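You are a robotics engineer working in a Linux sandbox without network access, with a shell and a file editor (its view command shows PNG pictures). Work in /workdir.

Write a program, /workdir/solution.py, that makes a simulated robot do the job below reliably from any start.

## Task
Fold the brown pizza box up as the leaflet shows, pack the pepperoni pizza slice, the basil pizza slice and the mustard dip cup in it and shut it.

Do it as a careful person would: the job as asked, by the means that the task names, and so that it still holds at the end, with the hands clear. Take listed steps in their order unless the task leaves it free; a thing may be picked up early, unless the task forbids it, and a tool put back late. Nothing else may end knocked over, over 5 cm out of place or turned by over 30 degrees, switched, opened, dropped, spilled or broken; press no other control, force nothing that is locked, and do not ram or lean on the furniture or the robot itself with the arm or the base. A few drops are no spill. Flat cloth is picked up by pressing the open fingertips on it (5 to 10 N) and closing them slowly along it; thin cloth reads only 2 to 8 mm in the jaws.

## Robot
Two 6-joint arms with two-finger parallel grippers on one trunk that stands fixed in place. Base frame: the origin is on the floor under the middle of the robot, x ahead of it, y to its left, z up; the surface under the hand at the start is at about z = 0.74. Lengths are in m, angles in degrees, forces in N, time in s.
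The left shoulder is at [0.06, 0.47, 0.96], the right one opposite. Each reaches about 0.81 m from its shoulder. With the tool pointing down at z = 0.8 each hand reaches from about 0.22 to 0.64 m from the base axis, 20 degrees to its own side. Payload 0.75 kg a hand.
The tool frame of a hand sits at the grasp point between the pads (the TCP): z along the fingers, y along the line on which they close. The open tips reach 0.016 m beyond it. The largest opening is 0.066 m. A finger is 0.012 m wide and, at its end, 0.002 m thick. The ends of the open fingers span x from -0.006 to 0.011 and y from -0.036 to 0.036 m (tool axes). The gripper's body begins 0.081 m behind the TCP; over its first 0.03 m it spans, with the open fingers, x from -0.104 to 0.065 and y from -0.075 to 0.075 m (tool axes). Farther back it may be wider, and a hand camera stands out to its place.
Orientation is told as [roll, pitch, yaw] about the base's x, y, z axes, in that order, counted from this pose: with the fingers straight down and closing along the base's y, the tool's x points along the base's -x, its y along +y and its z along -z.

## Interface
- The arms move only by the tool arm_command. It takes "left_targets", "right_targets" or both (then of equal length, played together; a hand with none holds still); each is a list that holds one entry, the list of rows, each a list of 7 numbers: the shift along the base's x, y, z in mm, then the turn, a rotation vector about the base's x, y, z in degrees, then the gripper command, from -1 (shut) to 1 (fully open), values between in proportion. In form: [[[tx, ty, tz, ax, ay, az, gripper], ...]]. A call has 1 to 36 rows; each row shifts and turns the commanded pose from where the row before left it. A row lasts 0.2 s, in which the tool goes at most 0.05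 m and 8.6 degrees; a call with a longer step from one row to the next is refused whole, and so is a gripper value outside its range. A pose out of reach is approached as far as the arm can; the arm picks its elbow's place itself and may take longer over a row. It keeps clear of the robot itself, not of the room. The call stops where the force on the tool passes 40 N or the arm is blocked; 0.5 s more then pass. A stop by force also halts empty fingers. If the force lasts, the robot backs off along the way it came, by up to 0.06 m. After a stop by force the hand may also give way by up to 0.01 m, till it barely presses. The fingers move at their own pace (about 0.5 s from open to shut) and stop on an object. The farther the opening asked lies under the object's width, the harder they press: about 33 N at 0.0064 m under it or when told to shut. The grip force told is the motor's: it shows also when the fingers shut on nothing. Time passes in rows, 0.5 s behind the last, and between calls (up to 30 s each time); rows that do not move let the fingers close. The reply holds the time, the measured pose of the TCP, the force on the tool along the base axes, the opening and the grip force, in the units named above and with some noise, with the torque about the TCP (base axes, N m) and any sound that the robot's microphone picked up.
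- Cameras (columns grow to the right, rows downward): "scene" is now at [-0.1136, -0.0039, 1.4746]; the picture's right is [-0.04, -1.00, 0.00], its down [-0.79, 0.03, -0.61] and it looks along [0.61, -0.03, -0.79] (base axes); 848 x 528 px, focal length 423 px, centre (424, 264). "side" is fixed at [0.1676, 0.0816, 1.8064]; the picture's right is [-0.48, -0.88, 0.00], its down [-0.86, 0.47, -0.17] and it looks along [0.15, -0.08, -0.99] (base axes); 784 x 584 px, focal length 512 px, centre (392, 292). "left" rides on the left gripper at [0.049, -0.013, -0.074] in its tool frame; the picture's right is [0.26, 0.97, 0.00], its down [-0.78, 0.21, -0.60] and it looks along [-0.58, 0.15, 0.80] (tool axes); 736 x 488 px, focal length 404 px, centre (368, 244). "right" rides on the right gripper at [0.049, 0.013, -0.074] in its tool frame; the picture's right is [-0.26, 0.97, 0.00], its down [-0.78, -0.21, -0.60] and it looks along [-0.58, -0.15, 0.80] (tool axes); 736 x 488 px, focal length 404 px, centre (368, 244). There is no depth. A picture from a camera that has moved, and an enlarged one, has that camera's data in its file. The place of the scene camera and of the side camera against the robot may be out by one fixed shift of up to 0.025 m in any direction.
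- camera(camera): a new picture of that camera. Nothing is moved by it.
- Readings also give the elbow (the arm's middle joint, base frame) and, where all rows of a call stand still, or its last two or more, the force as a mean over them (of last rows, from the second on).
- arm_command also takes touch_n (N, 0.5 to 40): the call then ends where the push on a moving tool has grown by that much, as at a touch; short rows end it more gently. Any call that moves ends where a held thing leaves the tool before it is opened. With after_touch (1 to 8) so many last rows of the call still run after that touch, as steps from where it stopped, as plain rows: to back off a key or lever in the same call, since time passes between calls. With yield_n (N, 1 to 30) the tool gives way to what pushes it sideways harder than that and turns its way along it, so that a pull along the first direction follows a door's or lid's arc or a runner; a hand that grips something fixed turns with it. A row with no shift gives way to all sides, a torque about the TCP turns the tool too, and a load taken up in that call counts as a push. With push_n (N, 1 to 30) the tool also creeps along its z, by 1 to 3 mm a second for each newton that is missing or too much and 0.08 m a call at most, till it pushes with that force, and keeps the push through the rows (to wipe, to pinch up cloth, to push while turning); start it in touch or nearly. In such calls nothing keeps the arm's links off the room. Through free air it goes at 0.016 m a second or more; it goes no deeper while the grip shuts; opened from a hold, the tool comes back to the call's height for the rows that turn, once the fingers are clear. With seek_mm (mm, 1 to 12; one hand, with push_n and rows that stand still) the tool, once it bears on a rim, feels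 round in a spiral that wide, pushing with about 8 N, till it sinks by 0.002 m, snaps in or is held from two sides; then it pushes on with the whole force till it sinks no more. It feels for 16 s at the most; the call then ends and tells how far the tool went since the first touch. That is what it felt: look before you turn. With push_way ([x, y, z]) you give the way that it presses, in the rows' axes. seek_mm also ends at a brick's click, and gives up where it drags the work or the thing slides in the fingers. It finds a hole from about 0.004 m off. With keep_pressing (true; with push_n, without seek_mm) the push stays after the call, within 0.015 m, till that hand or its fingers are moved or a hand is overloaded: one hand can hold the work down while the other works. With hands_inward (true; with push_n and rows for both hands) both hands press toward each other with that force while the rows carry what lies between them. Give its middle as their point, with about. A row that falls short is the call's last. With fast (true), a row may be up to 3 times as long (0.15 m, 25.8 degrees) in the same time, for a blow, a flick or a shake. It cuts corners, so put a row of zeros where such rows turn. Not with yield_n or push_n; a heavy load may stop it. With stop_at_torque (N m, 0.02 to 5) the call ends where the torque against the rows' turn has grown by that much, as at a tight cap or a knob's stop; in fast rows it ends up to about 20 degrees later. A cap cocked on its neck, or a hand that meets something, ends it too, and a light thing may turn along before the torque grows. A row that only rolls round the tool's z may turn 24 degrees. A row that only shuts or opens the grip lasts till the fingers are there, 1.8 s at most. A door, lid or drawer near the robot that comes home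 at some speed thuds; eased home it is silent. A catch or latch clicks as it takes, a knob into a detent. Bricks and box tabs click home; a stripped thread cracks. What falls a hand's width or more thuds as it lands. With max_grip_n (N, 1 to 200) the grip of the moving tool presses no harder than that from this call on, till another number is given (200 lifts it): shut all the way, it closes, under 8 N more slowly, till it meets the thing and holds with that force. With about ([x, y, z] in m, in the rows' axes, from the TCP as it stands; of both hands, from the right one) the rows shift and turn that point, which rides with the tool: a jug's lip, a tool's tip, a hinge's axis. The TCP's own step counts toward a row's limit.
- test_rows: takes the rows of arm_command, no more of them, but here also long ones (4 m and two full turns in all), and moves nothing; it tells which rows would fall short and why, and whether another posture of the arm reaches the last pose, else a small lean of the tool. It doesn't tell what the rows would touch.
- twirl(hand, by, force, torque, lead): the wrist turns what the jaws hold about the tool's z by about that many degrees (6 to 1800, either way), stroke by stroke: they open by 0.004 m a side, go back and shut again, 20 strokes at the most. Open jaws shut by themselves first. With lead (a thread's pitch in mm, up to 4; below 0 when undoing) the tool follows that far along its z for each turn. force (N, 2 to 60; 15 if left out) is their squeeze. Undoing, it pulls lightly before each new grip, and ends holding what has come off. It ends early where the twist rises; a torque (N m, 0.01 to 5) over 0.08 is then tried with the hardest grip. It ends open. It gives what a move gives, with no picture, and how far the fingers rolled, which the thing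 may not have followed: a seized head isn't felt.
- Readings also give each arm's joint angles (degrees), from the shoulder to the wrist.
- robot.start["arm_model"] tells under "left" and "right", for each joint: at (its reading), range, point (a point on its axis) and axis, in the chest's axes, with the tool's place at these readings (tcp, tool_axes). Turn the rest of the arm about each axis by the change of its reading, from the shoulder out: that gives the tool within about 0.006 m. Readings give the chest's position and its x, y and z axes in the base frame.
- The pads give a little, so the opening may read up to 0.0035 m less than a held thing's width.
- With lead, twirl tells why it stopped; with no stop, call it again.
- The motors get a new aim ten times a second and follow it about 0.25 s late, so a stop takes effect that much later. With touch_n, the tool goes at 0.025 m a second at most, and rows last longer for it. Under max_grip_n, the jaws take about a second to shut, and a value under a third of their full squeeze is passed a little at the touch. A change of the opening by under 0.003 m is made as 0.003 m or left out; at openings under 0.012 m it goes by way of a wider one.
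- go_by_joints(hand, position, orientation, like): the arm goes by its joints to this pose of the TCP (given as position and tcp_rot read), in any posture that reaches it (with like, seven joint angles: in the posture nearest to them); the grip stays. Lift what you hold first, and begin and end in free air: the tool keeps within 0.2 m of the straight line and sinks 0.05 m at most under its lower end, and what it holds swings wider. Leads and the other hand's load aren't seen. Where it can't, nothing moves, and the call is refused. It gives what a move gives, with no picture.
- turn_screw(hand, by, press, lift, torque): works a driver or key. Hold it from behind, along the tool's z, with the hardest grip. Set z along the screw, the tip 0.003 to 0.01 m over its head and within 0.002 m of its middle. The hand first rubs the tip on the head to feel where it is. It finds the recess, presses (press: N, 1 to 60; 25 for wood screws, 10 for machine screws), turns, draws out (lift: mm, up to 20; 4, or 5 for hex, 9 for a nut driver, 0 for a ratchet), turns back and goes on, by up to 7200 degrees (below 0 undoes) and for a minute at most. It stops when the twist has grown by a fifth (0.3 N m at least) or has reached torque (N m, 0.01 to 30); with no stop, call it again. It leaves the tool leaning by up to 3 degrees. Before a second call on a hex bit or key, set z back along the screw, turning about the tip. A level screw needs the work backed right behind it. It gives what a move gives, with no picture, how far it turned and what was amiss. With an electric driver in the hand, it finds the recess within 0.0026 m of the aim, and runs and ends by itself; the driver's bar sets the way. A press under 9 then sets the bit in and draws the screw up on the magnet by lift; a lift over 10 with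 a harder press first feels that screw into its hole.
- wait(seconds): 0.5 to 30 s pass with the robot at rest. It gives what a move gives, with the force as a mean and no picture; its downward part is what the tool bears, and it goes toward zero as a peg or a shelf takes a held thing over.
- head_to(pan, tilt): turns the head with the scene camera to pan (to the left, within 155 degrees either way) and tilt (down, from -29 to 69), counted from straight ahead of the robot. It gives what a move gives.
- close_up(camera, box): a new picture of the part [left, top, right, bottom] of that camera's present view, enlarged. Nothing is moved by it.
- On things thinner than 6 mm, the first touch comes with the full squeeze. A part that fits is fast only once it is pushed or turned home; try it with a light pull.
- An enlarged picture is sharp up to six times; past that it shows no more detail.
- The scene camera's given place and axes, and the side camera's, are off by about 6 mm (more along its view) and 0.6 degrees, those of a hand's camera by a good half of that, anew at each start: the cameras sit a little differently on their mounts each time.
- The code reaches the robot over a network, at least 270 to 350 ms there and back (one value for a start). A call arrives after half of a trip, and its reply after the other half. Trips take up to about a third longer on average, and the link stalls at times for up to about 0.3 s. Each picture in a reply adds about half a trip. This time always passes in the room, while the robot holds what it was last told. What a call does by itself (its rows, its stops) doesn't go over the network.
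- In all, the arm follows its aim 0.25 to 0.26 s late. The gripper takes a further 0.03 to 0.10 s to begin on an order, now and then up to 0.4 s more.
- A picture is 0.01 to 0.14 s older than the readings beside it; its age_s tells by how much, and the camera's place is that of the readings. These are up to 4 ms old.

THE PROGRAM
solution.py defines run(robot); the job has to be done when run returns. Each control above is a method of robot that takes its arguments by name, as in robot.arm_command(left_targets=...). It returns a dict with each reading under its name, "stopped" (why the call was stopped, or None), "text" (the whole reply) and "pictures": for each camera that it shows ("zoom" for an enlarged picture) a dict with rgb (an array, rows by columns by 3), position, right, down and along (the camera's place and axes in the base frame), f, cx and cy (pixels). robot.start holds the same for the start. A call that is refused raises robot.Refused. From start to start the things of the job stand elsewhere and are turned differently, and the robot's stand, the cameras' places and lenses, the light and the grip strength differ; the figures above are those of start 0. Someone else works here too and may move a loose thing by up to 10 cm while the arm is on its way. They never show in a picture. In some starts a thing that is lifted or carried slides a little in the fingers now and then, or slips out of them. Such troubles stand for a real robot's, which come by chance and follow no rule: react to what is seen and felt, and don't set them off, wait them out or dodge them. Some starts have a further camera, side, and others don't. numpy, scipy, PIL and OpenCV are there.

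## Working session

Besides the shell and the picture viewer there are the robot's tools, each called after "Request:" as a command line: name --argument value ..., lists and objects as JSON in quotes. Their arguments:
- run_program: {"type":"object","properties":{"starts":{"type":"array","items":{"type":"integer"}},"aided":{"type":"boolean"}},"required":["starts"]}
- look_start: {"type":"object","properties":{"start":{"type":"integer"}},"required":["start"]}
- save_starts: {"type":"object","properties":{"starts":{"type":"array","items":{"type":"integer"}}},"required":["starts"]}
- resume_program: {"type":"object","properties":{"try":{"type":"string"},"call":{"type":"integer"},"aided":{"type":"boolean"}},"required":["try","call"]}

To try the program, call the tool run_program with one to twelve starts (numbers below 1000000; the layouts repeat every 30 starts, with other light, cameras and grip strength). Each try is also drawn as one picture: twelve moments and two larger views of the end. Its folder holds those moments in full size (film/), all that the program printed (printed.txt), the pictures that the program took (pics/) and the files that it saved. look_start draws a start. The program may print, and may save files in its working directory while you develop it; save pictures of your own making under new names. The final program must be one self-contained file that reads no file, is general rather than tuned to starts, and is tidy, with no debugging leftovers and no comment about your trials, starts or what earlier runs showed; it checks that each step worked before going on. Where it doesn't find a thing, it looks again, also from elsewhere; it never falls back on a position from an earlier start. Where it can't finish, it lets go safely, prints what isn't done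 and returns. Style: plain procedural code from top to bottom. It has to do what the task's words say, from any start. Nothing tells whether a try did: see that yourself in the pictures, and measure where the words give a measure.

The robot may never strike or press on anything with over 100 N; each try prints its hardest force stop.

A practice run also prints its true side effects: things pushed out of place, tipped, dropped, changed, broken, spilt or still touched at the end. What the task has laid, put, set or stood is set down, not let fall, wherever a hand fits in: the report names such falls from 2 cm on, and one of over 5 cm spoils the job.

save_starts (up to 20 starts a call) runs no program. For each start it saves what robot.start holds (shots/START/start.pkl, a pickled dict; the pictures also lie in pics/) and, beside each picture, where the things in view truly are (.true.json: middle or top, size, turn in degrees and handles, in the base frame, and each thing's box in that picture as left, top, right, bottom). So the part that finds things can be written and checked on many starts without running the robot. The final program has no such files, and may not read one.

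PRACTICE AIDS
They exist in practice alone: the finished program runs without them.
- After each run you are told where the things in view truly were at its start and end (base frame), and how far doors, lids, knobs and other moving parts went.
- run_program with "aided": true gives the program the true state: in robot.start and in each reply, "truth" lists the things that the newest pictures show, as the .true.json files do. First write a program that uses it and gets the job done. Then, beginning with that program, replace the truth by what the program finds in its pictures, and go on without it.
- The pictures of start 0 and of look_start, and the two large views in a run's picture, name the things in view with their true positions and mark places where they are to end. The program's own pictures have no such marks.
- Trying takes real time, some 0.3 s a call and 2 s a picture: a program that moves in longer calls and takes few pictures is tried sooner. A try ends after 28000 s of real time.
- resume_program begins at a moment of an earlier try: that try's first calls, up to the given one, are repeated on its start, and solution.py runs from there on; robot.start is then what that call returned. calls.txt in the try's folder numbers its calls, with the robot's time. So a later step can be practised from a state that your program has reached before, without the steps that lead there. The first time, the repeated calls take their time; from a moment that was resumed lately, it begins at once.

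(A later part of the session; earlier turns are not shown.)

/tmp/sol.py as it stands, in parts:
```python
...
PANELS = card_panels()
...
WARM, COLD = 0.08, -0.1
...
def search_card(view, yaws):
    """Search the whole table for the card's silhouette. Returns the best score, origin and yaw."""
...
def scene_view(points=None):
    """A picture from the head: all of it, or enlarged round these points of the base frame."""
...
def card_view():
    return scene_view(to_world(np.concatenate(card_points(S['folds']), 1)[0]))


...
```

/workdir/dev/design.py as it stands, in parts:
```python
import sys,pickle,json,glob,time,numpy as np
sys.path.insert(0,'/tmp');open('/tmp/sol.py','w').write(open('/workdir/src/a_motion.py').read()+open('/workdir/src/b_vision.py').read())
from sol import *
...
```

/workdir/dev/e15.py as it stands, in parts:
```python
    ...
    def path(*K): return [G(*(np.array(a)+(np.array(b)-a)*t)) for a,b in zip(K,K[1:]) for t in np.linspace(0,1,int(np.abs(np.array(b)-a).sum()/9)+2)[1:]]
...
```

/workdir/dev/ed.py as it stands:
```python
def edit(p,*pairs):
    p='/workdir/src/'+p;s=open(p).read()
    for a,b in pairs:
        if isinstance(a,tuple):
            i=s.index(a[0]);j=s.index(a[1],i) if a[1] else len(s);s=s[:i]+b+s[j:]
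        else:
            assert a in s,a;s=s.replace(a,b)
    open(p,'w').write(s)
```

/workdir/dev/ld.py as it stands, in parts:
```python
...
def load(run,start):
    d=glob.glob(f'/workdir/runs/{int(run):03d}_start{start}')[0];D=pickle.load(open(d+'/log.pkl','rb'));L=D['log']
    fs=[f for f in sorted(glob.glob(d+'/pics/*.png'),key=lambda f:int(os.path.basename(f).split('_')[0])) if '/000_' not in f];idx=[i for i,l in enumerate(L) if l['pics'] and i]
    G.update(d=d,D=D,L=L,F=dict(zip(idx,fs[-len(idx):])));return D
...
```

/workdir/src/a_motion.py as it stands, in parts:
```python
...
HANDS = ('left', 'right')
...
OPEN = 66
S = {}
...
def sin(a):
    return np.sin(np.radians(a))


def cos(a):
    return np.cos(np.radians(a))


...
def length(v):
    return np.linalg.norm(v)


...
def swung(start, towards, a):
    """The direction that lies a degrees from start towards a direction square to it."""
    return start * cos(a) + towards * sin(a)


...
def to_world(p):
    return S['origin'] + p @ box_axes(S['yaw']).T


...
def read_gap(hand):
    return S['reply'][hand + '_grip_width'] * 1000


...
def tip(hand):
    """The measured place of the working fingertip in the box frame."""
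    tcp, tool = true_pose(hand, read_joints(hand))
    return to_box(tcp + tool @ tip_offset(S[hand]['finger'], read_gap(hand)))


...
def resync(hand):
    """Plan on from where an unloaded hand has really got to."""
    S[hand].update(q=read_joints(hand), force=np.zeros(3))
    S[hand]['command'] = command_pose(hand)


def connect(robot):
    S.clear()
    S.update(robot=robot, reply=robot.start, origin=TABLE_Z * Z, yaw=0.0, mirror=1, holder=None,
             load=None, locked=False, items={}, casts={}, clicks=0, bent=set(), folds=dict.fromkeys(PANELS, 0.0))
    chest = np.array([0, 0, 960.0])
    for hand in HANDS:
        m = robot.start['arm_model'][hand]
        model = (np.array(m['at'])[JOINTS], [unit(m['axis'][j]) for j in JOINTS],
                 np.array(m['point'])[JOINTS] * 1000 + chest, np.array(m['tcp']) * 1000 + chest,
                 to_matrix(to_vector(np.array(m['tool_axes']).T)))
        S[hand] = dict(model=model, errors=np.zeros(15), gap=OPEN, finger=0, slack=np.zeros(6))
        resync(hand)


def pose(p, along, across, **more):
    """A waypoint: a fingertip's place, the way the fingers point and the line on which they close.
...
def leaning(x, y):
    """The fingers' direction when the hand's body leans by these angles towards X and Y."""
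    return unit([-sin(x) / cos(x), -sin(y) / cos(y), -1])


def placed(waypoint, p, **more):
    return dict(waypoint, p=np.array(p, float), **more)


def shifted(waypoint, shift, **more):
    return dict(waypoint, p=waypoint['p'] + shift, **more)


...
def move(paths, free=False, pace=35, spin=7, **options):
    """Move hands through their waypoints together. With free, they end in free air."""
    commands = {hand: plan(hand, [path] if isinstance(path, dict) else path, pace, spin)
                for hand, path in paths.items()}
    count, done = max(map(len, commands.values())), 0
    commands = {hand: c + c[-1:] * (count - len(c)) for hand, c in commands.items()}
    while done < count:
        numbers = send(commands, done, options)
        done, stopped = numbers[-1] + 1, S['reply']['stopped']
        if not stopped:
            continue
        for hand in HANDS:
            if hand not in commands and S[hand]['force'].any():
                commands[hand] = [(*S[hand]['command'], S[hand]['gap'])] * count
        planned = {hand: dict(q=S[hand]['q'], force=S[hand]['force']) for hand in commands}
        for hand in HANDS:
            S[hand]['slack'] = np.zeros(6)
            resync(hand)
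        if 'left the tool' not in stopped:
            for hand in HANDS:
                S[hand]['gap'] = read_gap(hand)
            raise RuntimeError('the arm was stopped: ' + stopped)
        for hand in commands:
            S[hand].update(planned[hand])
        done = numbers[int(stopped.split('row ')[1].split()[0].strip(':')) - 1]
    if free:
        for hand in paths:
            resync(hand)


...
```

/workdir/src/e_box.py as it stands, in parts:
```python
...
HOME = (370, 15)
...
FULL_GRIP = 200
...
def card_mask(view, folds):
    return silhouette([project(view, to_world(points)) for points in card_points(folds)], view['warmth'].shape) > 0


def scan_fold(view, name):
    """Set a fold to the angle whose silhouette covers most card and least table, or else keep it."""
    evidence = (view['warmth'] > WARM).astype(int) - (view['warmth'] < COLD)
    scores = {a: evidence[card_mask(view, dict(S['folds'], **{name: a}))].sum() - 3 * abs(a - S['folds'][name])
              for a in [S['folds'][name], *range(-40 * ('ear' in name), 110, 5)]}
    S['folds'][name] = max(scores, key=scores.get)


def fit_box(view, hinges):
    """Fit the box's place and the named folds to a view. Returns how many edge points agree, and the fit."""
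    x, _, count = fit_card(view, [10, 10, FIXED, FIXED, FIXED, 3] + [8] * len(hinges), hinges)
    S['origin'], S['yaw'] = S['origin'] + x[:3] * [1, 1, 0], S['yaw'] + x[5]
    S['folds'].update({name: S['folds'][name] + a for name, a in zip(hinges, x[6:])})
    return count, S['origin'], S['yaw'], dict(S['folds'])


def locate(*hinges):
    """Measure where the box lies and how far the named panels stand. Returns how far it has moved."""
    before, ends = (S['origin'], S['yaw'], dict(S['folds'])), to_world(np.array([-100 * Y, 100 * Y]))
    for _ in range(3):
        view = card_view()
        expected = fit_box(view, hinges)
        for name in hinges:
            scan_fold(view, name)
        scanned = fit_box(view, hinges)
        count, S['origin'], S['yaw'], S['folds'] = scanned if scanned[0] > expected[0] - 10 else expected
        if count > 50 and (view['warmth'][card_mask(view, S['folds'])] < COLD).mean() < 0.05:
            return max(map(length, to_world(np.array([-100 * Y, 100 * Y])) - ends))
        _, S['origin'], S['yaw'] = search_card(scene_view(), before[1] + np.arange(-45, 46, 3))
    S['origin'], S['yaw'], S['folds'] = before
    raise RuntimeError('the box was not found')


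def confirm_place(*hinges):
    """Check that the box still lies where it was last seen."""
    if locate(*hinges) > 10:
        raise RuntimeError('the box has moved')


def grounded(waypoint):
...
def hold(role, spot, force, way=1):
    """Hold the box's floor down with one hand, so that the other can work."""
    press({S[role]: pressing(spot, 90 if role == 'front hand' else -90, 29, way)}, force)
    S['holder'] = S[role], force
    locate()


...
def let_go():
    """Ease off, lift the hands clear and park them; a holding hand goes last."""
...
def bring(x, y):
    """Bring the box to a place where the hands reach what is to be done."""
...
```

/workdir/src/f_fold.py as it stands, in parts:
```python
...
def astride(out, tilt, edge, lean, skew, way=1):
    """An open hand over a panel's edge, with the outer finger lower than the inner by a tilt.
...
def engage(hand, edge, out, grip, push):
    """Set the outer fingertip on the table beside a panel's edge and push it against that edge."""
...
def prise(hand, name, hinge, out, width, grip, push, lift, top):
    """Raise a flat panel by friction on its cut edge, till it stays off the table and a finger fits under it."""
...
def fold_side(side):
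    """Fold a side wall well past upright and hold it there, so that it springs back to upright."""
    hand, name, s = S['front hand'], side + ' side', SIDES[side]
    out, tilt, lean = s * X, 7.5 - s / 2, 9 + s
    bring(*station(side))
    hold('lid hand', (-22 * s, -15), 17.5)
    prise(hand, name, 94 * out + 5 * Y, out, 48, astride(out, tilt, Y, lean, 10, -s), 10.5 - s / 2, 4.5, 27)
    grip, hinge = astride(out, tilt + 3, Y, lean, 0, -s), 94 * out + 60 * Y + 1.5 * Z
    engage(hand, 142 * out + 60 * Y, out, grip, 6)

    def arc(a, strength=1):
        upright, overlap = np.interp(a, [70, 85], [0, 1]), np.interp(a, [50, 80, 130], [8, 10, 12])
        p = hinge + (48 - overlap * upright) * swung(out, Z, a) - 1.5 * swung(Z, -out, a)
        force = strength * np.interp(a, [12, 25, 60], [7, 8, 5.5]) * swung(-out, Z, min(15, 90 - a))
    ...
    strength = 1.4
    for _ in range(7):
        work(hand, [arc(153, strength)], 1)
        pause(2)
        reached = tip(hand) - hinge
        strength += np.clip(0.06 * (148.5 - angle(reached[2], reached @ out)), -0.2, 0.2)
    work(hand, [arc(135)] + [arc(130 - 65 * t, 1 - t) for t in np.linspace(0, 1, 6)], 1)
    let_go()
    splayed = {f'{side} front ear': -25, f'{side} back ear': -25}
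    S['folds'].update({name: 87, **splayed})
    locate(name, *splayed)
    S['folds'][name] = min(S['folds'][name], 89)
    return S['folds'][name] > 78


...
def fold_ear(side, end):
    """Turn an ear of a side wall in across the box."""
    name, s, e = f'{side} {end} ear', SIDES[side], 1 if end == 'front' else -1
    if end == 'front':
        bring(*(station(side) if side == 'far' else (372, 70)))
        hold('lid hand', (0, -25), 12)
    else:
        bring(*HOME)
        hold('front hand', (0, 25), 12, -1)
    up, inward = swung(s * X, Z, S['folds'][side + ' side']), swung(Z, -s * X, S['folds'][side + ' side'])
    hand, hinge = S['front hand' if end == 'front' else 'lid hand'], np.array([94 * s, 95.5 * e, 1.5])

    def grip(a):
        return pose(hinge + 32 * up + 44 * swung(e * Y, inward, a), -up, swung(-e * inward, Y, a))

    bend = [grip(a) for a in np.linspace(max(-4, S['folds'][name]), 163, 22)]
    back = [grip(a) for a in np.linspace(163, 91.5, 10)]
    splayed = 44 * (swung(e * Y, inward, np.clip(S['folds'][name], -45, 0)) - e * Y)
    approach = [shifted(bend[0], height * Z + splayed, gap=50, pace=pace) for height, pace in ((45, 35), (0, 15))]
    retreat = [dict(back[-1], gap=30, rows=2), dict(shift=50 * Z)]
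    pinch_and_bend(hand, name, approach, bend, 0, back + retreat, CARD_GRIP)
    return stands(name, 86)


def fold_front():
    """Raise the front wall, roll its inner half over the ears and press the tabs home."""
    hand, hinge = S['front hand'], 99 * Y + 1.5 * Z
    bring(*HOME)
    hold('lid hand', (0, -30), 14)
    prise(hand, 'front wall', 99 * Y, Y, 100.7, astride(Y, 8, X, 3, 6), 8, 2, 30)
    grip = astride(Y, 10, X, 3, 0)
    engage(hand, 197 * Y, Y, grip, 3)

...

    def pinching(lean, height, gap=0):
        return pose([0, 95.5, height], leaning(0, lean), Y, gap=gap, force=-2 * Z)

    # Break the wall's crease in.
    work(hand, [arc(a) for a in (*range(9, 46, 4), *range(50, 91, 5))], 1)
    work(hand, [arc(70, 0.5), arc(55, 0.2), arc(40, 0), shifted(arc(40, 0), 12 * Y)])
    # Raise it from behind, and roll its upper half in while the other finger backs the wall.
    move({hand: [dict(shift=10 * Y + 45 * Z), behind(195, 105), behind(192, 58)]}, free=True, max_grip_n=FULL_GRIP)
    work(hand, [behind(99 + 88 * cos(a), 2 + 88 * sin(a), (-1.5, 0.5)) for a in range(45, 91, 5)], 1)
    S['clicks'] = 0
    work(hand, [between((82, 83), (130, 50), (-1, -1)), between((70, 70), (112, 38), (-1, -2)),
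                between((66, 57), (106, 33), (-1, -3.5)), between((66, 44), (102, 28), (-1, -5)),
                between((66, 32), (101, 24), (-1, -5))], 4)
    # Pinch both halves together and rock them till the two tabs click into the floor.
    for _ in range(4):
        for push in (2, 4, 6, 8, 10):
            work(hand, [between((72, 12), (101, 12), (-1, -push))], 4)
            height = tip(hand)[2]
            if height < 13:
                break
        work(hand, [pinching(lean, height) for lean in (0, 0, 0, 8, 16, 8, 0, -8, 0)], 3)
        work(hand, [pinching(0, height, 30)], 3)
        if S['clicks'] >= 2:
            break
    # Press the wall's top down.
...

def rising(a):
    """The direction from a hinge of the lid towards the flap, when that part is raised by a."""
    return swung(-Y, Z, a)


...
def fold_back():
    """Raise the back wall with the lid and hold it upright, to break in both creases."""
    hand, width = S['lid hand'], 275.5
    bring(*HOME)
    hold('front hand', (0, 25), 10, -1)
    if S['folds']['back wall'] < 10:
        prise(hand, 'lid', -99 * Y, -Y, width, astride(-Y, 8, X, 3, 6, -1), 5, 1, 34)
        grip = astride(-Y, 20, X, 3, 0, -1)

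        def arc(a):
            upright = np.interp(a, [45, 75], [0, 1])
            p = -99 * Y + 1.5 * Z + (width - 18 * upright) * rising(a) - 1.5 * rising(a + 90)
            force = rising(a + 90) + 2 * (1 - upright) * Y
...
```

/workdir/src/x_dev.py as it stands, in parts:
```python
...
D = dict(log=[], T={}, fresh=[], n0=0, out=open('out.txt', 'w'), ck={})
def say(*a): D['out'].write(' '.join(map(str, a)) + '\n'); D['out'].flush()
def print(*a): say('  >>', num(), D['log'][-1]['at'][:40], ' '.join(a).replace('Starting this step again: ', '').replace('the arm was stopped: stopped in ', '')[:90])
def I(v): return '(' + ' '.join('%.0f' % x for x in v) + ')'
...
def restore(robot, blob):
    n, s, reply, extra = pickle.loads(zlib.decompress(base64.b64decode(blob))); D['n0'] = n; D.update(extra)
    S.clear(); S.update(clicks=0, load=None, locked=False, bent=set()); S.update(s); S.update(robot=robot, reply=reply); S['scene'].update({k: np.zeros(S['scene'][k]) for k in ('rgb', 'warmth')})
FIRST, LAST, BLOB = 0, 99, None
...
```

View /workdir/runs/076_start64/film.png

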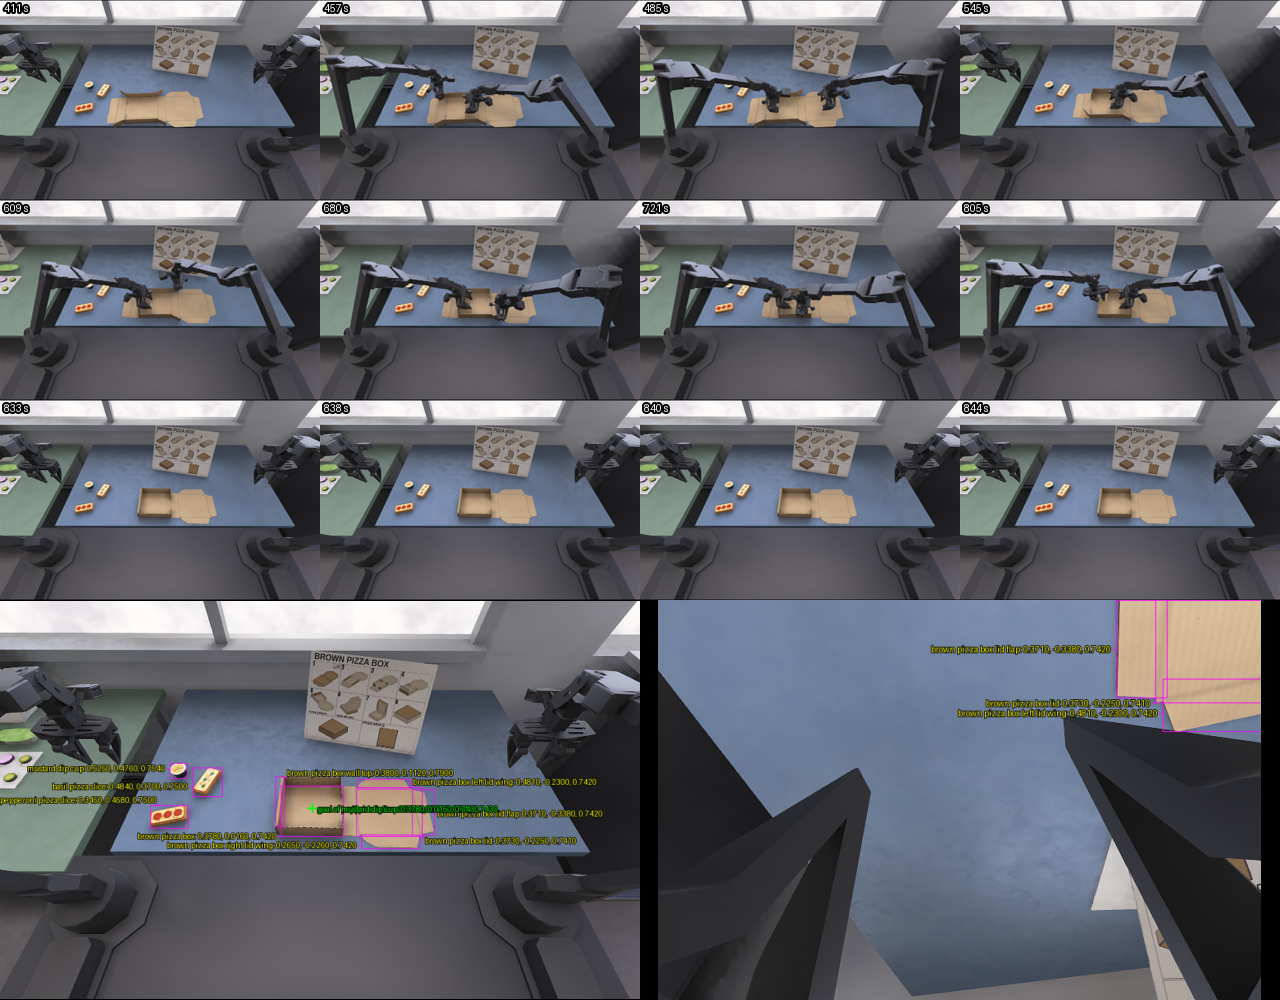

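```bash
cd /workdir && python dev/tr.py 76 64 329 338 fw,wt,iw | cut -c1-170; python dev/tr.py 74 64 286 298 fw,wt,iw | cut -c1-170; python - <<'E'
import pickle,glob,numpy as np
for d in sorted(glob.glob('runs/0[67]*_start*')):
    try: D=pickle.load(open(d+'/log.pkl','rb'))
    except Exception: continue
    L=D['log'];n0=D['n0']
    ff=[(i,l) for i,l in enumerate(L) if l['at'].startswith('fold_front')]
    if not ff: continue
    txt=[l.split('#')[1].split()[0]+':'+str(l.count('click')) for l in open(d+'/out.txt') if 'click' in l and 'fold_front' in l]
    H=max(max(np.linalg.norm(l['r'][h+'_ft_force']) for h in('left','right')) for i,l in ff)
    print(d[5:],len(ff),[i+n0 for i,l in ff][4],txt,' '.join('%.0f'%(min(l['r']['left_grip_width'],l['r']['right_grip_width'])*1000) for i,l in ff[4:]),'maxF %.0f'%H)
E
```

```text
329 fold_front:1198  l(1 98 91) lag(1 -2 1) F(-2 4 0) g57 r(3 -27 6) lag(3 2 1) F(0 -1 20) g66 fw=86 wt=12 iw=3
330 fold_front:1200  l(4 67 34) lag(4 1 2) F(-3 6 10) g33 r(3 -27 5) lag(3 2 1) F(0 0 20) g66 fw=90 wt=98 iw=25
331 fold_front:1206  l(6 71 17) lag(6 -0 5) F(-3 6 8) g28 r(3 -27 5) lag(3 2 1) F(-1 -1 20) g66 fw=90 wt=98 iw=52
332 fold_front:1206  l(6 75 14) lag(6 1 2) F(-2 4 15) g24 r(3 -28 5) lag(3 2 0) F(-0 -3 17) g66 fw=90 wt=97 iw=60
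333 fold_front:1206  l(4 72 10) lag(4 -0 -2) F(-0 1 5) g27 r(3 -28 5) lag(3 2 0) F(-1 -2 20) g66 fw=90 wt=97 iw=58
334 fold_front:1210  l(3 96 10) lag(3 0 -0) F(3 -2 2) g8 r(3 -27 5) lag(3 3 0) F(0 -0 19) g66 fw=90 wt=74 iw=106
335 fold_front:1211  l(2 96 9) lag(2 0 -1) F(3 -3 -1) g30 r(3 -27 5) lag(3 3 0) F(1 -1 20) g66 fw=90 wt=77 iw=102
336 fold_front:1206  l(-0 72 9) lag(-0 0 -3) F(-4 5 1) g28 r(3 -28 5) lag(3 2 0) F(-1 -3 19) g66 fw=90 wt=77 iw=102
337 fold_front:1210  l(4 94 8) lag(4 -2 -0) F(0 2 3) g9 r(4 -28 6) lag(4 2 1) F(0 -1 2) g66 fw=90 wt=80 iw=100
338 let_go:958  r(4 -28 6) lag(0 0 0) F(-0 0 1) g66 fw=90 wt=80 iw=99
286 fold_front:1181  l(1 193 56) lag(1 0 -1) F(-1 0 2) g57 r(2 -29 5) lag(4 1 0) F(-2 -3 20) g66 fw=41 wt=1 iw=1
287 fold_front:1182  l(1 98 91) lag(1 -1 2) F(-2 4 2) g56 r(2 -29 5) lag(4 1 0) F(-1 -4 20) g66 fw=89 wt=4 iw=3
288 fold_front:1184  l(5 67 35) lag(5 0 3) F(-1 2 3) g34 r(3 -29 6) lag(4 1 1) F(-1 -3 7) g66 fw=90 wt=98 iw=23
289 fold_front:1184  l(4 66 33) lag(4 1 1) F(2 1 9) g34 r(3 -29 5) lag(4 1 0) F(-0 -2 18) g66 fw=90 wt=98 iw=26
290 fold_front:1190  l(4 73 14) lag(4 1 2) F(-1 4 6) g26 r(2 -29 5) lag(4 1 1) F(5 5 14) g66 fw=90 wt=98 iw=56
291 fold_front:1190  l(3 73 12) lag(3 1 -0) F(1 1 6) g26 r(2 -29 5) lag(4 1 1) F(5 6 13) g66 fw=90 wt=98 iw=58
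292 fold_front:1194  l(-0 97 9) lag(-0 1 -3) F(4 -4 1) g8 r(-0 -29 5) lag(2 1 0) F(3 3 17) g66 fw=90 wt=83 iw=98
293 fold_front:1195  l(-3 97 7) lag(-3 2 -4) F(2 -3 -2) g30 r(-0 -29 5) lag(2 1 0) F(2 3 15) g66 fw=89 wt=83 iw=96
294 fold_front:1200  l(-0 98 56) lag(-0 2 -3) F(0 -0 2) g66 r(-0 -29 5) lag(1 1 0) F(2 3 15) g66 fw=89 wt=83 iw=96
295 fold_front:1201  l(1 94 51) lag(1 -2 -0) F(5 -4 22) g66 r(-0 -29 5) lag(1 1 0) F(4 5 14) g66 fw=89 wt=91 iw=89
296 fold_front:1202  l(1 95 51) lag(1 -1 -0) F(1 -0 5) g66 r(-0 -29 5) lag(1 1 0) F(0 2 17) g66 fw=89 wt=91 iw=88
297 let_go:951  r(-0 -29 5) lag(1 1 0) F(2 2 15) g66 fw=89 wt=91 iw=88
298 let_go:951  fw=89 wt=91
060_start3 39 292 [] 20 26 24 23 39 35 28 28 26 27 24 25 25 22 39 28 28 26 27 24 24 25 22 48 48 39 22 22 23 24 22 30 63 63 63 maxF 19
061_start3 87 292 [] 42 28 28 28 28 8 10 15 10 8 10 8 21 16 13 9 8 9 28 27 8 10 15 10 8 10 8 21 16 13 10 8 9 28 27 8 10 16 10 8 10 8 21 16 13 9 8 9 28 20 8 10 16 10 8 10 8 21 16 13 9 8 9 27 27 8 10 15 10 8 10 8 21 16 13 9 8 9 27 31 66 65 66 maxF 23
062_start3 57 292 [] 44 28 28 28 8 10 15 10 8 10 8 31 32 34 34 35 32 32 27 8 10 15 10 8 10 8 32 31 34 33 34 32 30 28 8 10 15 10 8 10 8 33 31 34 33 35 32 31 30 31 66 65 65 maxF 24
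063_start1 13 251 ['255:2'] 34 28 28 28 9 30 66 66 66 maxF 24
063_start13 16 251 ['258:2'] 34 28 27 27 8 30 28 9 30 63 63 66 maxF 21
063_start18 14 312 ['317:2'] 34 26 26 25 25 8 30 66 66 66 maxF 23
063_start3 16 300 ['307:2'] 33 28 28 28 8 30 28 8 30 66 66 66 maxF 22
063_start6 14 287 ['292:2'] 33 27 26 26 26 8 30 66 66 66 maxF 23
068_start2 17 277 ['285:2'] 34 22 26 26 26 8 30 28 9 30 66 66 66 maxF 22
068_start4 12 284 ['287:2'] 34 26 26 8 30 66 66 66 maxF 26
068_start5 18 283 ['292:2'] 34 26 26 25 26 26 8 30 27 8 30 66 66 66 maxF 22
068_start8 16 286 ['293:2'] 34 27 27 27 8 30 27 8 30 63 63 63 maxF 27
069_start10 16 297 ['304:2'] 34 34 28 28 9 30 27 9 30 64 65 66 maxF 23
069_start12 15 311 ['317:2'] 34 29 27 26 26 26 8 30 64 66 66 maxF 23
069_start14 16 274 ['281:2'] 35 27 27 27 8 30 27 8 30 66 65 66 maxF 24
069_start5 14 292 ['297:2'] 34 26 26 26 26 8 30 64 63 63 maxF 24
069_start7 13 286 ['290:2'] 34 27 26 26 8 30 66 66 66 maxF 21
069_start9 18 297 ['306:2'] 34 34 26 26 26 26 8 30 27 8 30 63 64 63 maxF 24
070_start11 13 283 ['287:2'] 32 27 26 26 8 30 66 66 66 maxF 23
070_start15 17 273 ['281:2'] 33 26 26 25 25 8 30 27 8 30 63 64 64 maxF 26
070_start16 13 269 ['273:2'] 34 34 26 26 8 30 66 66 66 maxF 23
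070_start17 14 265 ['270:2'] 33 27 26 26 26 8 30 63 65 66 maxF 21
070_start19 15 269 ['275:2'] 33 26 26 26 26 26 8 30 66 66 66 maxF 21
070_start33 13 321 ['325:2'] 33 28 28 28 8 30 66 66 66 maxF 22
072_start31 16 273 ['280:2'] 34 33 28 28 8 30 27 8 30 66 66 66 maxF 22
072_start36 16 334 ['341:2'] 34 34 24 26 8 30 27 8 30 66 66 66 maxF 23
072_start41 14 284 ['289:2'] 33 26 26 26 26 8 30 66 66 66 maxF 23
072_start43 14 270 ['275:2'] 34 28 27 27 27 8 30 66 66 66 maxF 25
072_start48 14 300 ['305:2'] 33 26 26 26 26 8 30 66 66 66 maxF 25
072_start63 18 324 ['333:2'] 34 28 28 28 24 24 9 30 28 8 30 66 66 66 maxF 26
074_start64 13 288 ['292:2'] 34 34 26 26 8 30 66 66 66 maxF 23
076_start64 12 330 [] 33 28 24 27 8 30 28 9 maxF 21
```

```bash
cd /workdir && cp -r src /tmp/src_v4b && cat > /tmp/ed4.py <<'E'
import sys;sys.path.insert(0,'dev')
from ed import edit
edit('a_motion.py',
("""mirror=1, holder=None,
             load=None, locked=False, items={}, casts={}, clicks=0, bent=set(), folds=dict.fromkeys(PANELS, 0.0))
""","""mirror=1, holder=None, load=None, items={},
             casts={}, folds=dict.fromkeys(PANELS, 0.0), loose=(), bent=set(), clicks=0, locked=False)
"""))
edit('x_dev.py',("locked=False, bent=set())","locked=False, bent=set(), loose=())"))
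edit('e_box.py',
(('def locate(*hinges):','def confirm_place'),
'''def locate(*hinges):
    """Measure where the box lies and how far the named panels stand. Returns how far it has moved.

    Where the model doesn't fit, the panels in work are measured too and the table is searched.
    """
    origin, yaw, folds, ends = S['origin'], S['yaw'], dict(S['folds']), to_world(np.array([-100 * Y, 100 * Y]))
    more = (*[name for name in S['loose'] if name not in hinges], *hinges)
    for search, names in ((False, hinges), (False, more), (True, hinges), (True, more)):
        if search:
            _, S['origin'], S['yaw'] = search_card(scene_view(), yaw + np.arange(-45, 46, 3))
        view = card_view()
        expected = fit_box(view, names)
        for name in names:
            scan_fold(view, name)
        scanned = fit_box(view, names)
        count, S['origin'], S['yaw'], S['folds'] = scanned if scanned[0] > expected[0] - 10 else expected
        if count > 50 and (view['warmth'][card_mask(view, S['folds'])] < COLD).mean() < 0.05:
            return max(map(length, to_world(np.array([-100 * Y, 100 * Y])) - ends))
        S.update(origin=origin, yaw=yaw, folds=dict(folds))
    raise RuntimeError('the box was not found')


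'''))
edit('f_fold.py',
("""    out, tilt, lean = s * X, 7.5 - s / 2, 9 + s
""","""    out, tilt, lean = s * X, 7.5 - s / 2, 9 + s
    S['loose'] = name, f'{side} front ear', f'{side} back ear'
"""),
("""    splayed = {f'{side} front ear': -25, f'{side} back ear': -25}
    S['folds'].update({name: 87, **splayed})
    locate(name, *splayed)
""","""    S['folds'].update(zip(S['loose'], (87, -25, -25)))
    locate(*S['loose'])
"""),
("""    if end == 'front':
        bring(*(station""","""    S['loose'] = ()
    if end == 'front':
        bring(*(station"""),
(('def fold_front():','def rising(a):'),
'''def crease_front(hand):
    """Lift the flat front wall and bring it upright once, to break its crease in."""
    prise(hand, 'front wall', 99 * Y, Y, 100.7, astride(Y, 8, X, 3, 6), 8, 2, 30)
    grip, hinge = astride(Y, 10, X, 3, 0), 99 * Y + 1.5 * Z
    engage(hand, 197 * Y, Y, grip, 3)

    def arc(a, strength=1):
        upright = np.interp(a, [65, 85], [0, 1])
        p = hinge + (100.7 - 15 * upright) * swung(Y, Z, a) - 1.5 * swung(Z, -Y, a)
        force = strength * np.interp(a, [25, 60], [4, 2.2]) * swung(-Y, Z, min(15, 90 - a))
        return placed(grip, p + 12 * (1 - upright) * grip['axes'][:, 2], force=force,
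                      gap=np.interp(a, [50, 90], [OPEN, 30]))

    work(hand, [arc(a) for a in (*range(9, 46, 4), *range(50, 91, 5))], 1)
    S['folds']['front wall'] = 41
    work(hand, [arc(70, 0.5), arc(55, 0.2), arc(40, 0), shifted(arc(40, 0), 12 * Y)])
    move({hand: dict(shift=10 * Y + 45 * Z)}, free=True)


def between(inner, outer, force=(0, 0)):
    """The two fingertips at these places (Y, Z), on either side of the front wall."""
    span = np.array([0, *outer]) - [0, *inner]
    return pose([0, *inner], np.cross(span, X), span, finger=-1, gap=length(span) - 2, force=np.array([0, *force]))


def roll_front(hand):
    """Raise the front wall from behind, and roll its upper half in while the other finger backs the wall."""
    def behind(y, z, force=(0, 0)):
        return between((y, z), (y + 49, z - 34), force)

    move({hand: [behind(195, 105), behind(192, 58)]}, free=True)
    work(hand, [behind(99 + 88 * cos(a), 2 + 88 * sin(a), (-1.5, 0.5)) for a in range(45, 91, 5)], 1)
    work(hand, [between((82, 83), (130, 50), (-1, -1)), between((70, 70), (112, 38), (-1, -2)),
                between((66, 57), (106, 33), (-1, -3.5)), between((66, 44), (102, 28), (-1, -5)),
                between((66, 32), (101, 24), (-1, -5))], 4)


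def lock_front(hand):
    """Pinch the wall's halves together, rock them till the two tabs click into the floor and press its top down."""
    def pinching(lean, height, gap=0):
        return pose([0, 95.5, height], leaning(0, lean), Y, gap=gap, force=-2 * Z)

    for _ in range(4):
        for push in (2, 4, 6, 8, 10):
            work(hand, [between((72, 12), (101, 12), (-1, -push))], 4, max_grip_n=FULL_GRIP)
            height = tip(hand)[2]
            if height < 13:
                break
        work(hand, [pinching(lean, height) for lean in (0, 0, 0, 8, 16, 8, 0, -8, 0)], 3)
        work(hand, [pinching(0, height, 30)], 3)
        if S['clicks'] >= 2:
            break
    seat = pose([0, 96, 51], -Z, X, gap=OPEN)
    move({hand: [dict(shift=70 * Z), shifted(seat, 30 * Z), shifted(seat, 8 * Z)]}, free=True)
    move({hand: [shifted(seat, 2 * Z, rows=2), dict(seat, force=-15 * Z, rows=3), dict(rows=3, force=-15 * Z)]})
    move({hand: dict(seat, rows=2)})


def fold_front():
    """Raise the front wall, roll its inner half over the ears and press the tabs home."""
    hand = S['front hand']
    S['loose'] = 'front wall', 'wall top', 'inner wall'
    if S['folds']['front wall'] > 20:
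        locate(*S['loose'])
    bring(*HOME)
    hold('lid hand', (0, -30), 14)
    if S['folds']['front wall'] < 20:
        crease_front(hand)
    if S['folds']['front wall'] < 80:
        S['clicks'] = 0
        roll_front(hand)
    else:
        move({hand: [between((60, height), (106, height)) for height in (130, 70, 35)]}, free=True)
    S['folds'].update(dict.fromkeys(S['loose'], 90))
    lock_front(hand)
    let_go()
    locate('front wall')
    S['locked'] = S['folds']['front wall'] > 80 and S['clicks'] >= 2
    return S['locked']


'''),
("""    hand, width = S['lid hand'], 275.5
""","""    hand, width = S['lid hand'], 275.5
    S['loose'] = 'back wall', 'lid'
"""))
E
python /tmp/ed4.py; cat > /tmp/inj.py <<'E'
TRIES=3
_work=work;_n=[0]
def work(hand,waypoints,rows=2,**o):
    _work(hand,waypoints,rows,**o)
    fn=traceback.extract_stack()[-2].name
    if fn==INJ[0] and len(waypoints)==INJ[1] and not _n[0]:
        _n[0]=1
        for h in HANDS: resync(h); S[h]['gap']=read_gap(h)
        raise RuntimeError('injected')
E
printf 'INJ=("lock_front",9)\n' > /tmp/i1.py; printf 'INJ=("roll_front",5)\n' > /tmp/i2.py; printf 'INJ=("lock_front",1)\n' > /tmp/i3.py
./mkr 74 64 8 8 /tmp/inj.py /tmp/i2.py; awk 'length>120' src/[a-w]*.py
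```

```text
try 074_start64 call 251
```

```bash
cd /workdir && python - <<'E'
import sys;sys.path.insert(0,'dev')
from ed import edit
edit('f_fold.py',("behind(192, 58)]}, free=True)","behind(192, 58)]}, free=True, max_grip_n=FULL_GRIP)"),("(-1, -push))], 4, max_grip_n=FULL_GRIP)","(-1, -push))], 4)"))
E
./mkr 74 64 8 8 /tmp/inj.py /tmp/i2.py
```

```text
try 074_start64 call 251
```

Request:
resume_program --try "074_start64" --call 251 --aided true

```text
start 64: the program ran to its end; ended at 747 s after 59 calls; force stops 2, the hardest at 41 N; side effects: none; picture: runs/077_start64/film.png
truly, at the start (base frame, m): brown pizza box middle [0.427, 0.038, 0.741], turned 173.0 degrees; pepperoni pizza slice middle [0.607, 0.314, 0.75], turned -76.0 degrees; brown pizza box inside top [0.427, 0.037, 0.743], turned 173.0 degrees; basil pizza slice middle [0.484, 0.37, 0.75], turned 163.0 degrees; mustard dip cup middle [0.521, -0.404, 0.754], turned 120.0 degrees; brown pizza box right back ear middle [0.295, -0.069, 0.741], turned to 0.0 degrees (shut 90.0, open 0.0); brown pizza box back wall middle [0.412, -0.084, 0.741], turned to -0.0 degrees (shut 90.0, open 0.0); brown pizza box right lid wing middle [0.29, -0.191, 0.741], turned to 0.0 degrees (shut 90.0, open 0.0); brown pizza box lid middle [0.398, -0.201, 0.741], turned to 0.0 degrees (shut 90.0, open 0.0); brown pizza box inner wall middle [0.448, 0.215, 0.741], turned to 0.0 degrees (shut 90.0, open 0.0); brown pizza box right side middle [0.31, 0.053, 0.741], turned to 0.0 degrees (shut 90.0, open 0.0); brown pizza box wall top middle [0.445, 0.188, 0.741], turned to -0.0 degrees (shut 90.0, open 0.0); brown pizza box front wall middle [0.442, 0.161, 0.741], turned to -0.0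 degrees (shut 90.0, open 0.0); brown pizza box left back ear middle [0.529, -0.098, 0.741], turned to 0.0 degrees (shut 90.0, open 0.0); brown pizza box left lid wing middle [0.505, -0.218, 0.741], turned to 0.0 degrees (shut 90.0, open 0.0); brown pizza box right front ear middle [0.325, 0.177, 0.741], turned to -0.0 degrees (shut 90.0, open 0.0)
truly, at the end (base frame, m): brown pizza box middle [0.377, 0.013, 0.742], turned 179.0 degrees; pepperoni pizza slice middle [0.345, 0.458, 0.75], turned -76.0 degrees; brown pizza box inside top [0.377, 0.011, 0.743], turned 179.0 degrees; basil pizza slice middle [0.484, 0.37, 0.75], turned 163.0 degrees; mustard dip cup middle [0.525, 0.476, 0.754], turned 117.0 degrees; brown pizza box lid flap middle [0.373, -0.342, 0.742], turned to 0.0 degrees (shut 90.0, open 0.0); brown pizza box lid middle [0.374, -0.228, 0.741], turned to 0.0 degrees (shut 90.0, open 0.0); brown pizza box right lid wing middle [0.266, -0.23, 0.742], turned to 0.1 degrees (shut 90.0, open 0.0); brown pizza box left lid wing middle [0.483, -0.233, 0.742], turned to 0.1 degrees (shut 90.0, open 0.0); brown pizza box inner wall middle [0.379, 0.129, 0.807], turned to 9.3 degrees (shut 90.0, open 0.0); brown pizza box wall top middle [0.379, 0.141, 0.783], turned to 55.4 degrees (shut 90.0, open 0.0); brown pizza box front wall middle [0.379, 0.127, 0.761], turned to 52.1 degrees (shut 90.0, open 0.0)
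truly, parts that move: brown pizza box right back ear turns from 90 (shut) to 0 (open) degrees: 0 at the start, -26.3 to 159.8 on the way, 84.8 at the end; brown pizza box back wall turns from 90 (shut) to 0 (open) degrees: -0 at the start, -0 to -0 on the way, -0 at the end; brown pizza box right lid wing turns from 90 (shut) to 0 (open) degrees: 0 at the start, 0 to 0.1 on the way, 0.1 at the end; brown pizza box lid turns from 90 (shut) to 0 (open) degrees: 0 at the start, 0 to 0 on the way, 0 at the end; brown pizza box inner wall turns from 90 (shut) to 0 (open) degrees: 0 at the start, -1.5 to 24.1 on the way, 9.3 at the end; brown pizza box right side turns from 90 (shut) to 0 (open) degrees: 0 at the start, 0 to 91.6 on the way, 91.1 at the end; brown pizza box wall top turns from 90 (shut) to 0 (open) degrees: -0 at the start, -0 to 98.3 on the way, 55.4 at the end; brown pizza box front wall turns from 90 (shut) to 0 (open) degrees: -0 at the start, -0 to 91.3 on the way, 52.1 at the end
```

```bash
cd /workdir && ./o | cut -c1-200; python dev/tr.py 77 64 278 400 fw,wt,iw | cut -c1-150
```

```text
== 077_start64
  >> #283 roll_front:1204<fold_front:1242<try_to:9 injected.
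8 fold and lock the  FAIL #286 681s (373 23 -0) err(0 9) -0.4 | seen fw=41 | true iw=10 wt=54 fw=51 lfe=87
  >> #296 lock_front:1216<fold_front:1246<try_to:9 row 3 (left hand): the force on the tool passed its limit at 41 N (the readings are from a
8 fold and lock the  FAIL #298 714s (373 13 -0) err(-0 0) 0.5 | seen fw=90 wt=90 iw=90 | true rs=91 rfe=88 ls=91
  >> #308 lock_front:1216<fold_front:1246<try_to:9 row 2 (left hand): the force on the tool passed its limit at 40 N (the readings are from a
8 fold and lock the  FAIL #310 747s (374 13 -0) err(0 0) 0.4 | seen | true wt=55
END #310 746.6
278 crease_front:1185  l(2 99 88) lag(2 -3 1) F(-3 3 2) g32 r(3 -29 5) lag(4 2 0) F(-1 -3 20) g66 fw=80 wt=20 iw=7
279 crease_front:1187  l(1 186 53) lag(1 -1 -1) F(4 -2 -1) g66 r(3 -29 5) lag(4 2 0) F(-1 -1 20) g66 fw=38 wt=11 iw=1
280 crease_front:1188  l(2 196 98) lag(3 -1 -0) F(0 -1 -2) g66 r(3 -29 5) lag(4 2 0) F(-1 -3 20) g66 fw=38 wt=11 iw=1
281 roll_front:1202  l(-1 194 57) lag(-1 2 -1) F(1 -0 2) g57 r(3 -29 5) lag(4 2 0) F(-1 -2 20) g66 fw=38 wt=11 iw=1
282 roll_front:1203  l(2 97 91) lag(2 -2 1) F(-2 3 1) g56 r(3 -29 5) lag(4 2 0) F(-1 -4 21) g66 fw=84 wt=15 iw=4
283 roll_front:1204  l(4 66 34) lag(4 -0 2) F(-3 5 9) g34 r(3 -29 5) lag(4 2 0) F(-2 -3 20) g66 fw=90 wt=98 iw=24
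284 let_go:963  l(4 83 30) lag(38 -394 -220) F(-1 2 4) g34 r(3 -29 6) lag(0 -0 0) F(-1 -4 6) g66 fw=90 wt=98 iw=24
285 let_go:963  r(4 -29 6) lag(0 0 1) F(1 0 0) g66 fw=51 wt=54 iw=10
286 let_go:963  fw=51 wt=54 iw=10
287 locate:906 337 fw=51 wt=54 iw=10
288 locate:906 338 fw=51 wt=54 iw=10
289 press:937  r(-3 -31 30) lag(-3 -1 4) F(0 1 0) g66 fw=51 wt=54 iw=10
290 locate:906 340 fw=51 wt=54 iw=10
291 press:939  r(4 -29 5) lag(4 1 1) F(-1 -3 18) g66 fw=51 wt=54 iw=10
292 locate:906 342 fw=51 wt=54 iw=10
293 roll_front:1202  l(-2 193 63) lag(-2 2 5) F(1 1 1) g59 r(4 -29 5) lag(4 1 1) F(-3 -3 20) g66 fw=51 wt=54 iw=10
294 roll_front:1203  l(1 94 94) lag(1 -5 3) F(-2 3 0) g59 r(4 -29 5) lag(4 1 1) F(-3 -4 20) g66 fw=51 wt=54 iw=10
295 roll_front:1204  l(4 53 59) lag(4 -13 27) F(-11 12 33) g33 r(4 -29 5) lag(5 1 0) F(-1 -1 18) g66 fw=91 wt=92 iw=1
296 lock_front:1216  l(4 55 58) lag(4 -15 46) F(-0 1 7) g31 r(4 -29 5) lag(4 1 1) F(-0 -2 5) g66 fw=91 wt=87 iw=8
297 let_go:963  r(4 -29 6) lag(-0 0 1) F(1 -0 1) g66 fw=52 wt=55 iw=10
298 let_go:963  fw=52 wt=55 iw=10
299 locate:906 350 fw=52 wt=55 iw=10
300 locate:906 351 fw=52 wt=55 iw=10
301 press:937  r(-2 -30 29) lag(-2 -0 3) F(0 0 1) g66 fw=52 wt=55 iw=10
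302 locate:906 353 fw=52 wt=55 iw=10
303 press:939  r(2 -29 5) lag(2 1 1) F(-3 -4 20) g66 fw=52 wt=55 iw=10
304 locate:906 355 fw=52 wt=55 iw=10
305 roll_front:1202  l(1 192 59) lag(1 0 0) F(1 0 2) g59 r(2 -29 5) lag(2 1 1) F(-3 -4 21) g66 fw=52 wt=55 iw=10
306 roll_front:1203  l(-0 95 93) lag(-0 -4 2) F(-2 2 2) g59 r(2 -29 5) lag(2 1 1) F(-3 -4 21) g66 fw=52 wt=55 iw=10
307 roll_front:1204  l(1 54 60) lag(1 -12 28) F(-11 12 35) g35 r(3 -29 5) lag(3 1 0) F(-2 -3 20) g66 fw=91 wt=92 iw=1
308 lock_front:1216  l(1 56 59) lag(1 -14 47) F(-0 1 8) g32 r(3 -29 6) lag(3 1 1) F(-0 -2 5) g66 fw=91 wt=88 iw=6
309 let_go:963  r(3 -29 6) lag(-0 0 0) F(-0 -1 1) g66 fw=52 wt=55 iw=9
310 let_go:963  fw=52 wt=55 iw=9
```

```bash
cd /workdir && python - <<'E'
import sys;sys.path.insert(0,'dev')
from ed import edit
edit('f_fold.py',
(('def roll_front(hand):','def lock_front'),
'''def roll_front(hand):
    """Raise the front wall from behind, and roll its upper half in while the other finger backs the wall.

    Where the top is bent already, it is the backing finger that has to raise the wall.
    """
    def behind(y, z, force=(0, 0)):
        return between((y, z), (y + 49, z - 34), force)

    move({hand: [behind(195, 105), behind(192, 58)]}, free=True, max_grip_n=FULL_GRIP)
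    if S['folds']['wall top'] < 25:
        work(hand, [behind(99 + 88 * cos(a), 2 + 88 * sin(a), (-1.5, 0.5)) for a in range(45, 91, 5)], 1)
        start = [between((82, 83), (130, 50), (-1, -1)), between((70, 70), (112, 38), (-1, -2))]
    else:
        start = [between((y - 42, z), (y, 22), (-1.5, 0)) for y, z in ((170, 66), (145, 68), (125, 70), (107, 70))]
    work(hand, [*start, between((66, 57), (106, 33), (-1, -3.5)), between((66, 44), (102, 28), (-1, -5)),
                between((66, 32), (101, 24), (-1, -5))], 4)


'''))
edit('a_motion.py',
('''    """Move hands through their waypoints together. With free, they end in free air."""
''','''    """Move hands through their waypoints together. With free, they end in free air.

    The move goes on where card slips from the fingers, and once after a jolt on a hand that holds the box down.
    """
'''),
("""    count, done = max(map(len, commands.values())), 0
""","""    count, done, holder = max(map(len, commands.values())), 0, S['holder'] and S['holder'][0]
"""),
("""        if 'left the tool' not in stopped:
""","""        if f'({holder} hand): the force' in stopped:
            holder = None
        elif 'left the tool' not in stopped:
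"""))
E
printf 'INJ=("roll_front",5)\n' > /tmp/i2.py
cat >> /tmp/inj.py <<'E'
_rf=roll_front
def roll_front(hand):
    say('roll with',I([S['folds'][n] for n in S['loose']]));_rf(hand)
E
./mkr 74 64 8 8 /tmp/inj.py /tmp/i2.py; awk 'length>120' src/[a-w]*.py
```

```text
try 074_start64 call 251
```

Request:
resume_program --try "074_start64" --call 251 --aided true

```text
start 64: the program ran to its end; ended at 737 s after 55 calls; force stops 0; side effects: none; picture: runs/078_start64/film.png
truly, at the start (base frame, m): brown pizza box middle [0.427, 0.038, 0.741], turned 173.0 degrees; pepperoni pizza slice middle [0.607, 0.314, 0.75], turned -76.0 degrees; brown pizza box inside top [0.427, 0.037, 0.743], turned 173.0 degrees; basil pizza slice middle [0.484, 0.37, 0.75], turned 163.0 degrees; mustard dip cup middle [0.521, -0.404, 0.754], turned 120.0 degrees; brown pizza box right back ear middle [0.295, -0.069, 0.741], turned to 0.0 degrees (shut 90.0, open 0.0); brown pizza box back wall middle [0.412, -0.084, 0.741], turned to -0.0 degrees (shut 90.0, open 0.0); brown pizza box right lid wing middle [0.29, -0.191, 0.741], turned to 0.0 degrees (shut 90.0, open 0.0); brown pizza box lid middle [0.398, -0.201, 0.741], turned to 0.0 degrees (shut 90.0, open 0.0); brown pizza box inner wall middle [0.448, 0.215, 0.741], turned to 0.0 degrees (shut 90.0, open 0.0); brown pizza box right side middle [0.31, 0.053, 0.741], turned to 0.0 degrees (shut 90.0, open 0.0); brown pizza box wall top middle [0.445, 0.188, 0.741], turned to -0.0 degrees (shut 90.0, open 0.0); brown pizza box front wall middle [0.442, 0.161, 0.741], turned to -0.0 degrees (shut 90.0, open 0.0); brown pizza box left back ear middle [0.529, -0.098, 0.741], turned to 0.0 degrees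 (shut 90.0, open 0.0); brown pizza box left lid wing middle [0.505, -0.218, 0.741], turned to 0.0 degrees (shut 90.0, open 0.0); brown pizza box right front ear middle [0.325, 0.177, 0.741], turned to -0.0 degrees (shut 90.0, open 0.0)
truly, at the end (base frame, m): brown pizza box middle [0.367, 0.014, 0.741], turned 180.0 degrees; pepperoni pizza slice middle [0.345, 0.458, 0.75], turned -76.0 degrees; brown pizza box inside top [0.367, 0.012, 0.743], turned 180.0 degrees; basil pizza slice middle [0.484, 0.37, 0.75], turned 163.0 degrees; mustard dip cup middle [0.525, 0.476, 0.754], turned 117.0 degrees; brown pizza box lid flap middle [0.366, -0.341, 0.742], turned to 0.0 degrees (shut 90.0, open 0.0); brown pizza box lid middle [0.367, -0.227, 0.741], turned to -0.0 degrees (shut 90.0, open 0.0); brown pizza box right lid wing middle [0.258, -0.23, 0.742], turned to 0.1 degrees (shut 90.0, open 0.0); brown pizza box left lid wing middle [0.475, -0.231, 0.742], turned to 0.1 degrees (shut 90.0, open 0.0); brown pizza box wall top middle [0.368, 0.11, 0.79], turned to 89.4 degrees (shut 90.0, open 0.0)
truly, parts that move: brown pizza box right back ear turns from 90 (shut) to 0 (open) degrees: 0 at the start, 0 to 85 on the way, 84.8 at the end; brown pizza box back wall turns from 90 (shut) to 0 (open) degrees: -0 at the start, -0 to -0 on the way, 0 at the end; brown pizza box right lid wing turns from 90 (shut) to 0 (open) degrees: 0 at the start, 0 to 0.1 on the way, 0.1 at the end; brown pizza box lid turns from 90 (shut) to 0 (open) degrees: 0 at the start, 0 to 0 on the way, -0 at the end; brown pizza box inner wall turns from 90 (shut) to 0 (open) degrees: 0 at the start, -1.5 to 97.8 on the way, 89.7 at the end; brown pizza box right side turns from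 90 (shut) to 0 (open) degrees: 0 at the start, 0 to 90.2 on the way, 90 at the end; brown pizza box wall top turns from 90 (shut) to 0 (open) degrees: -0 at the start, -0 to 98.3 on the way, 89.4 at the end; brown pizza box front wall turns from 90 (shut) to 0 (open) degrees: -0 at the start, -0 to 90.5 on the way, 89.4 at the end
```

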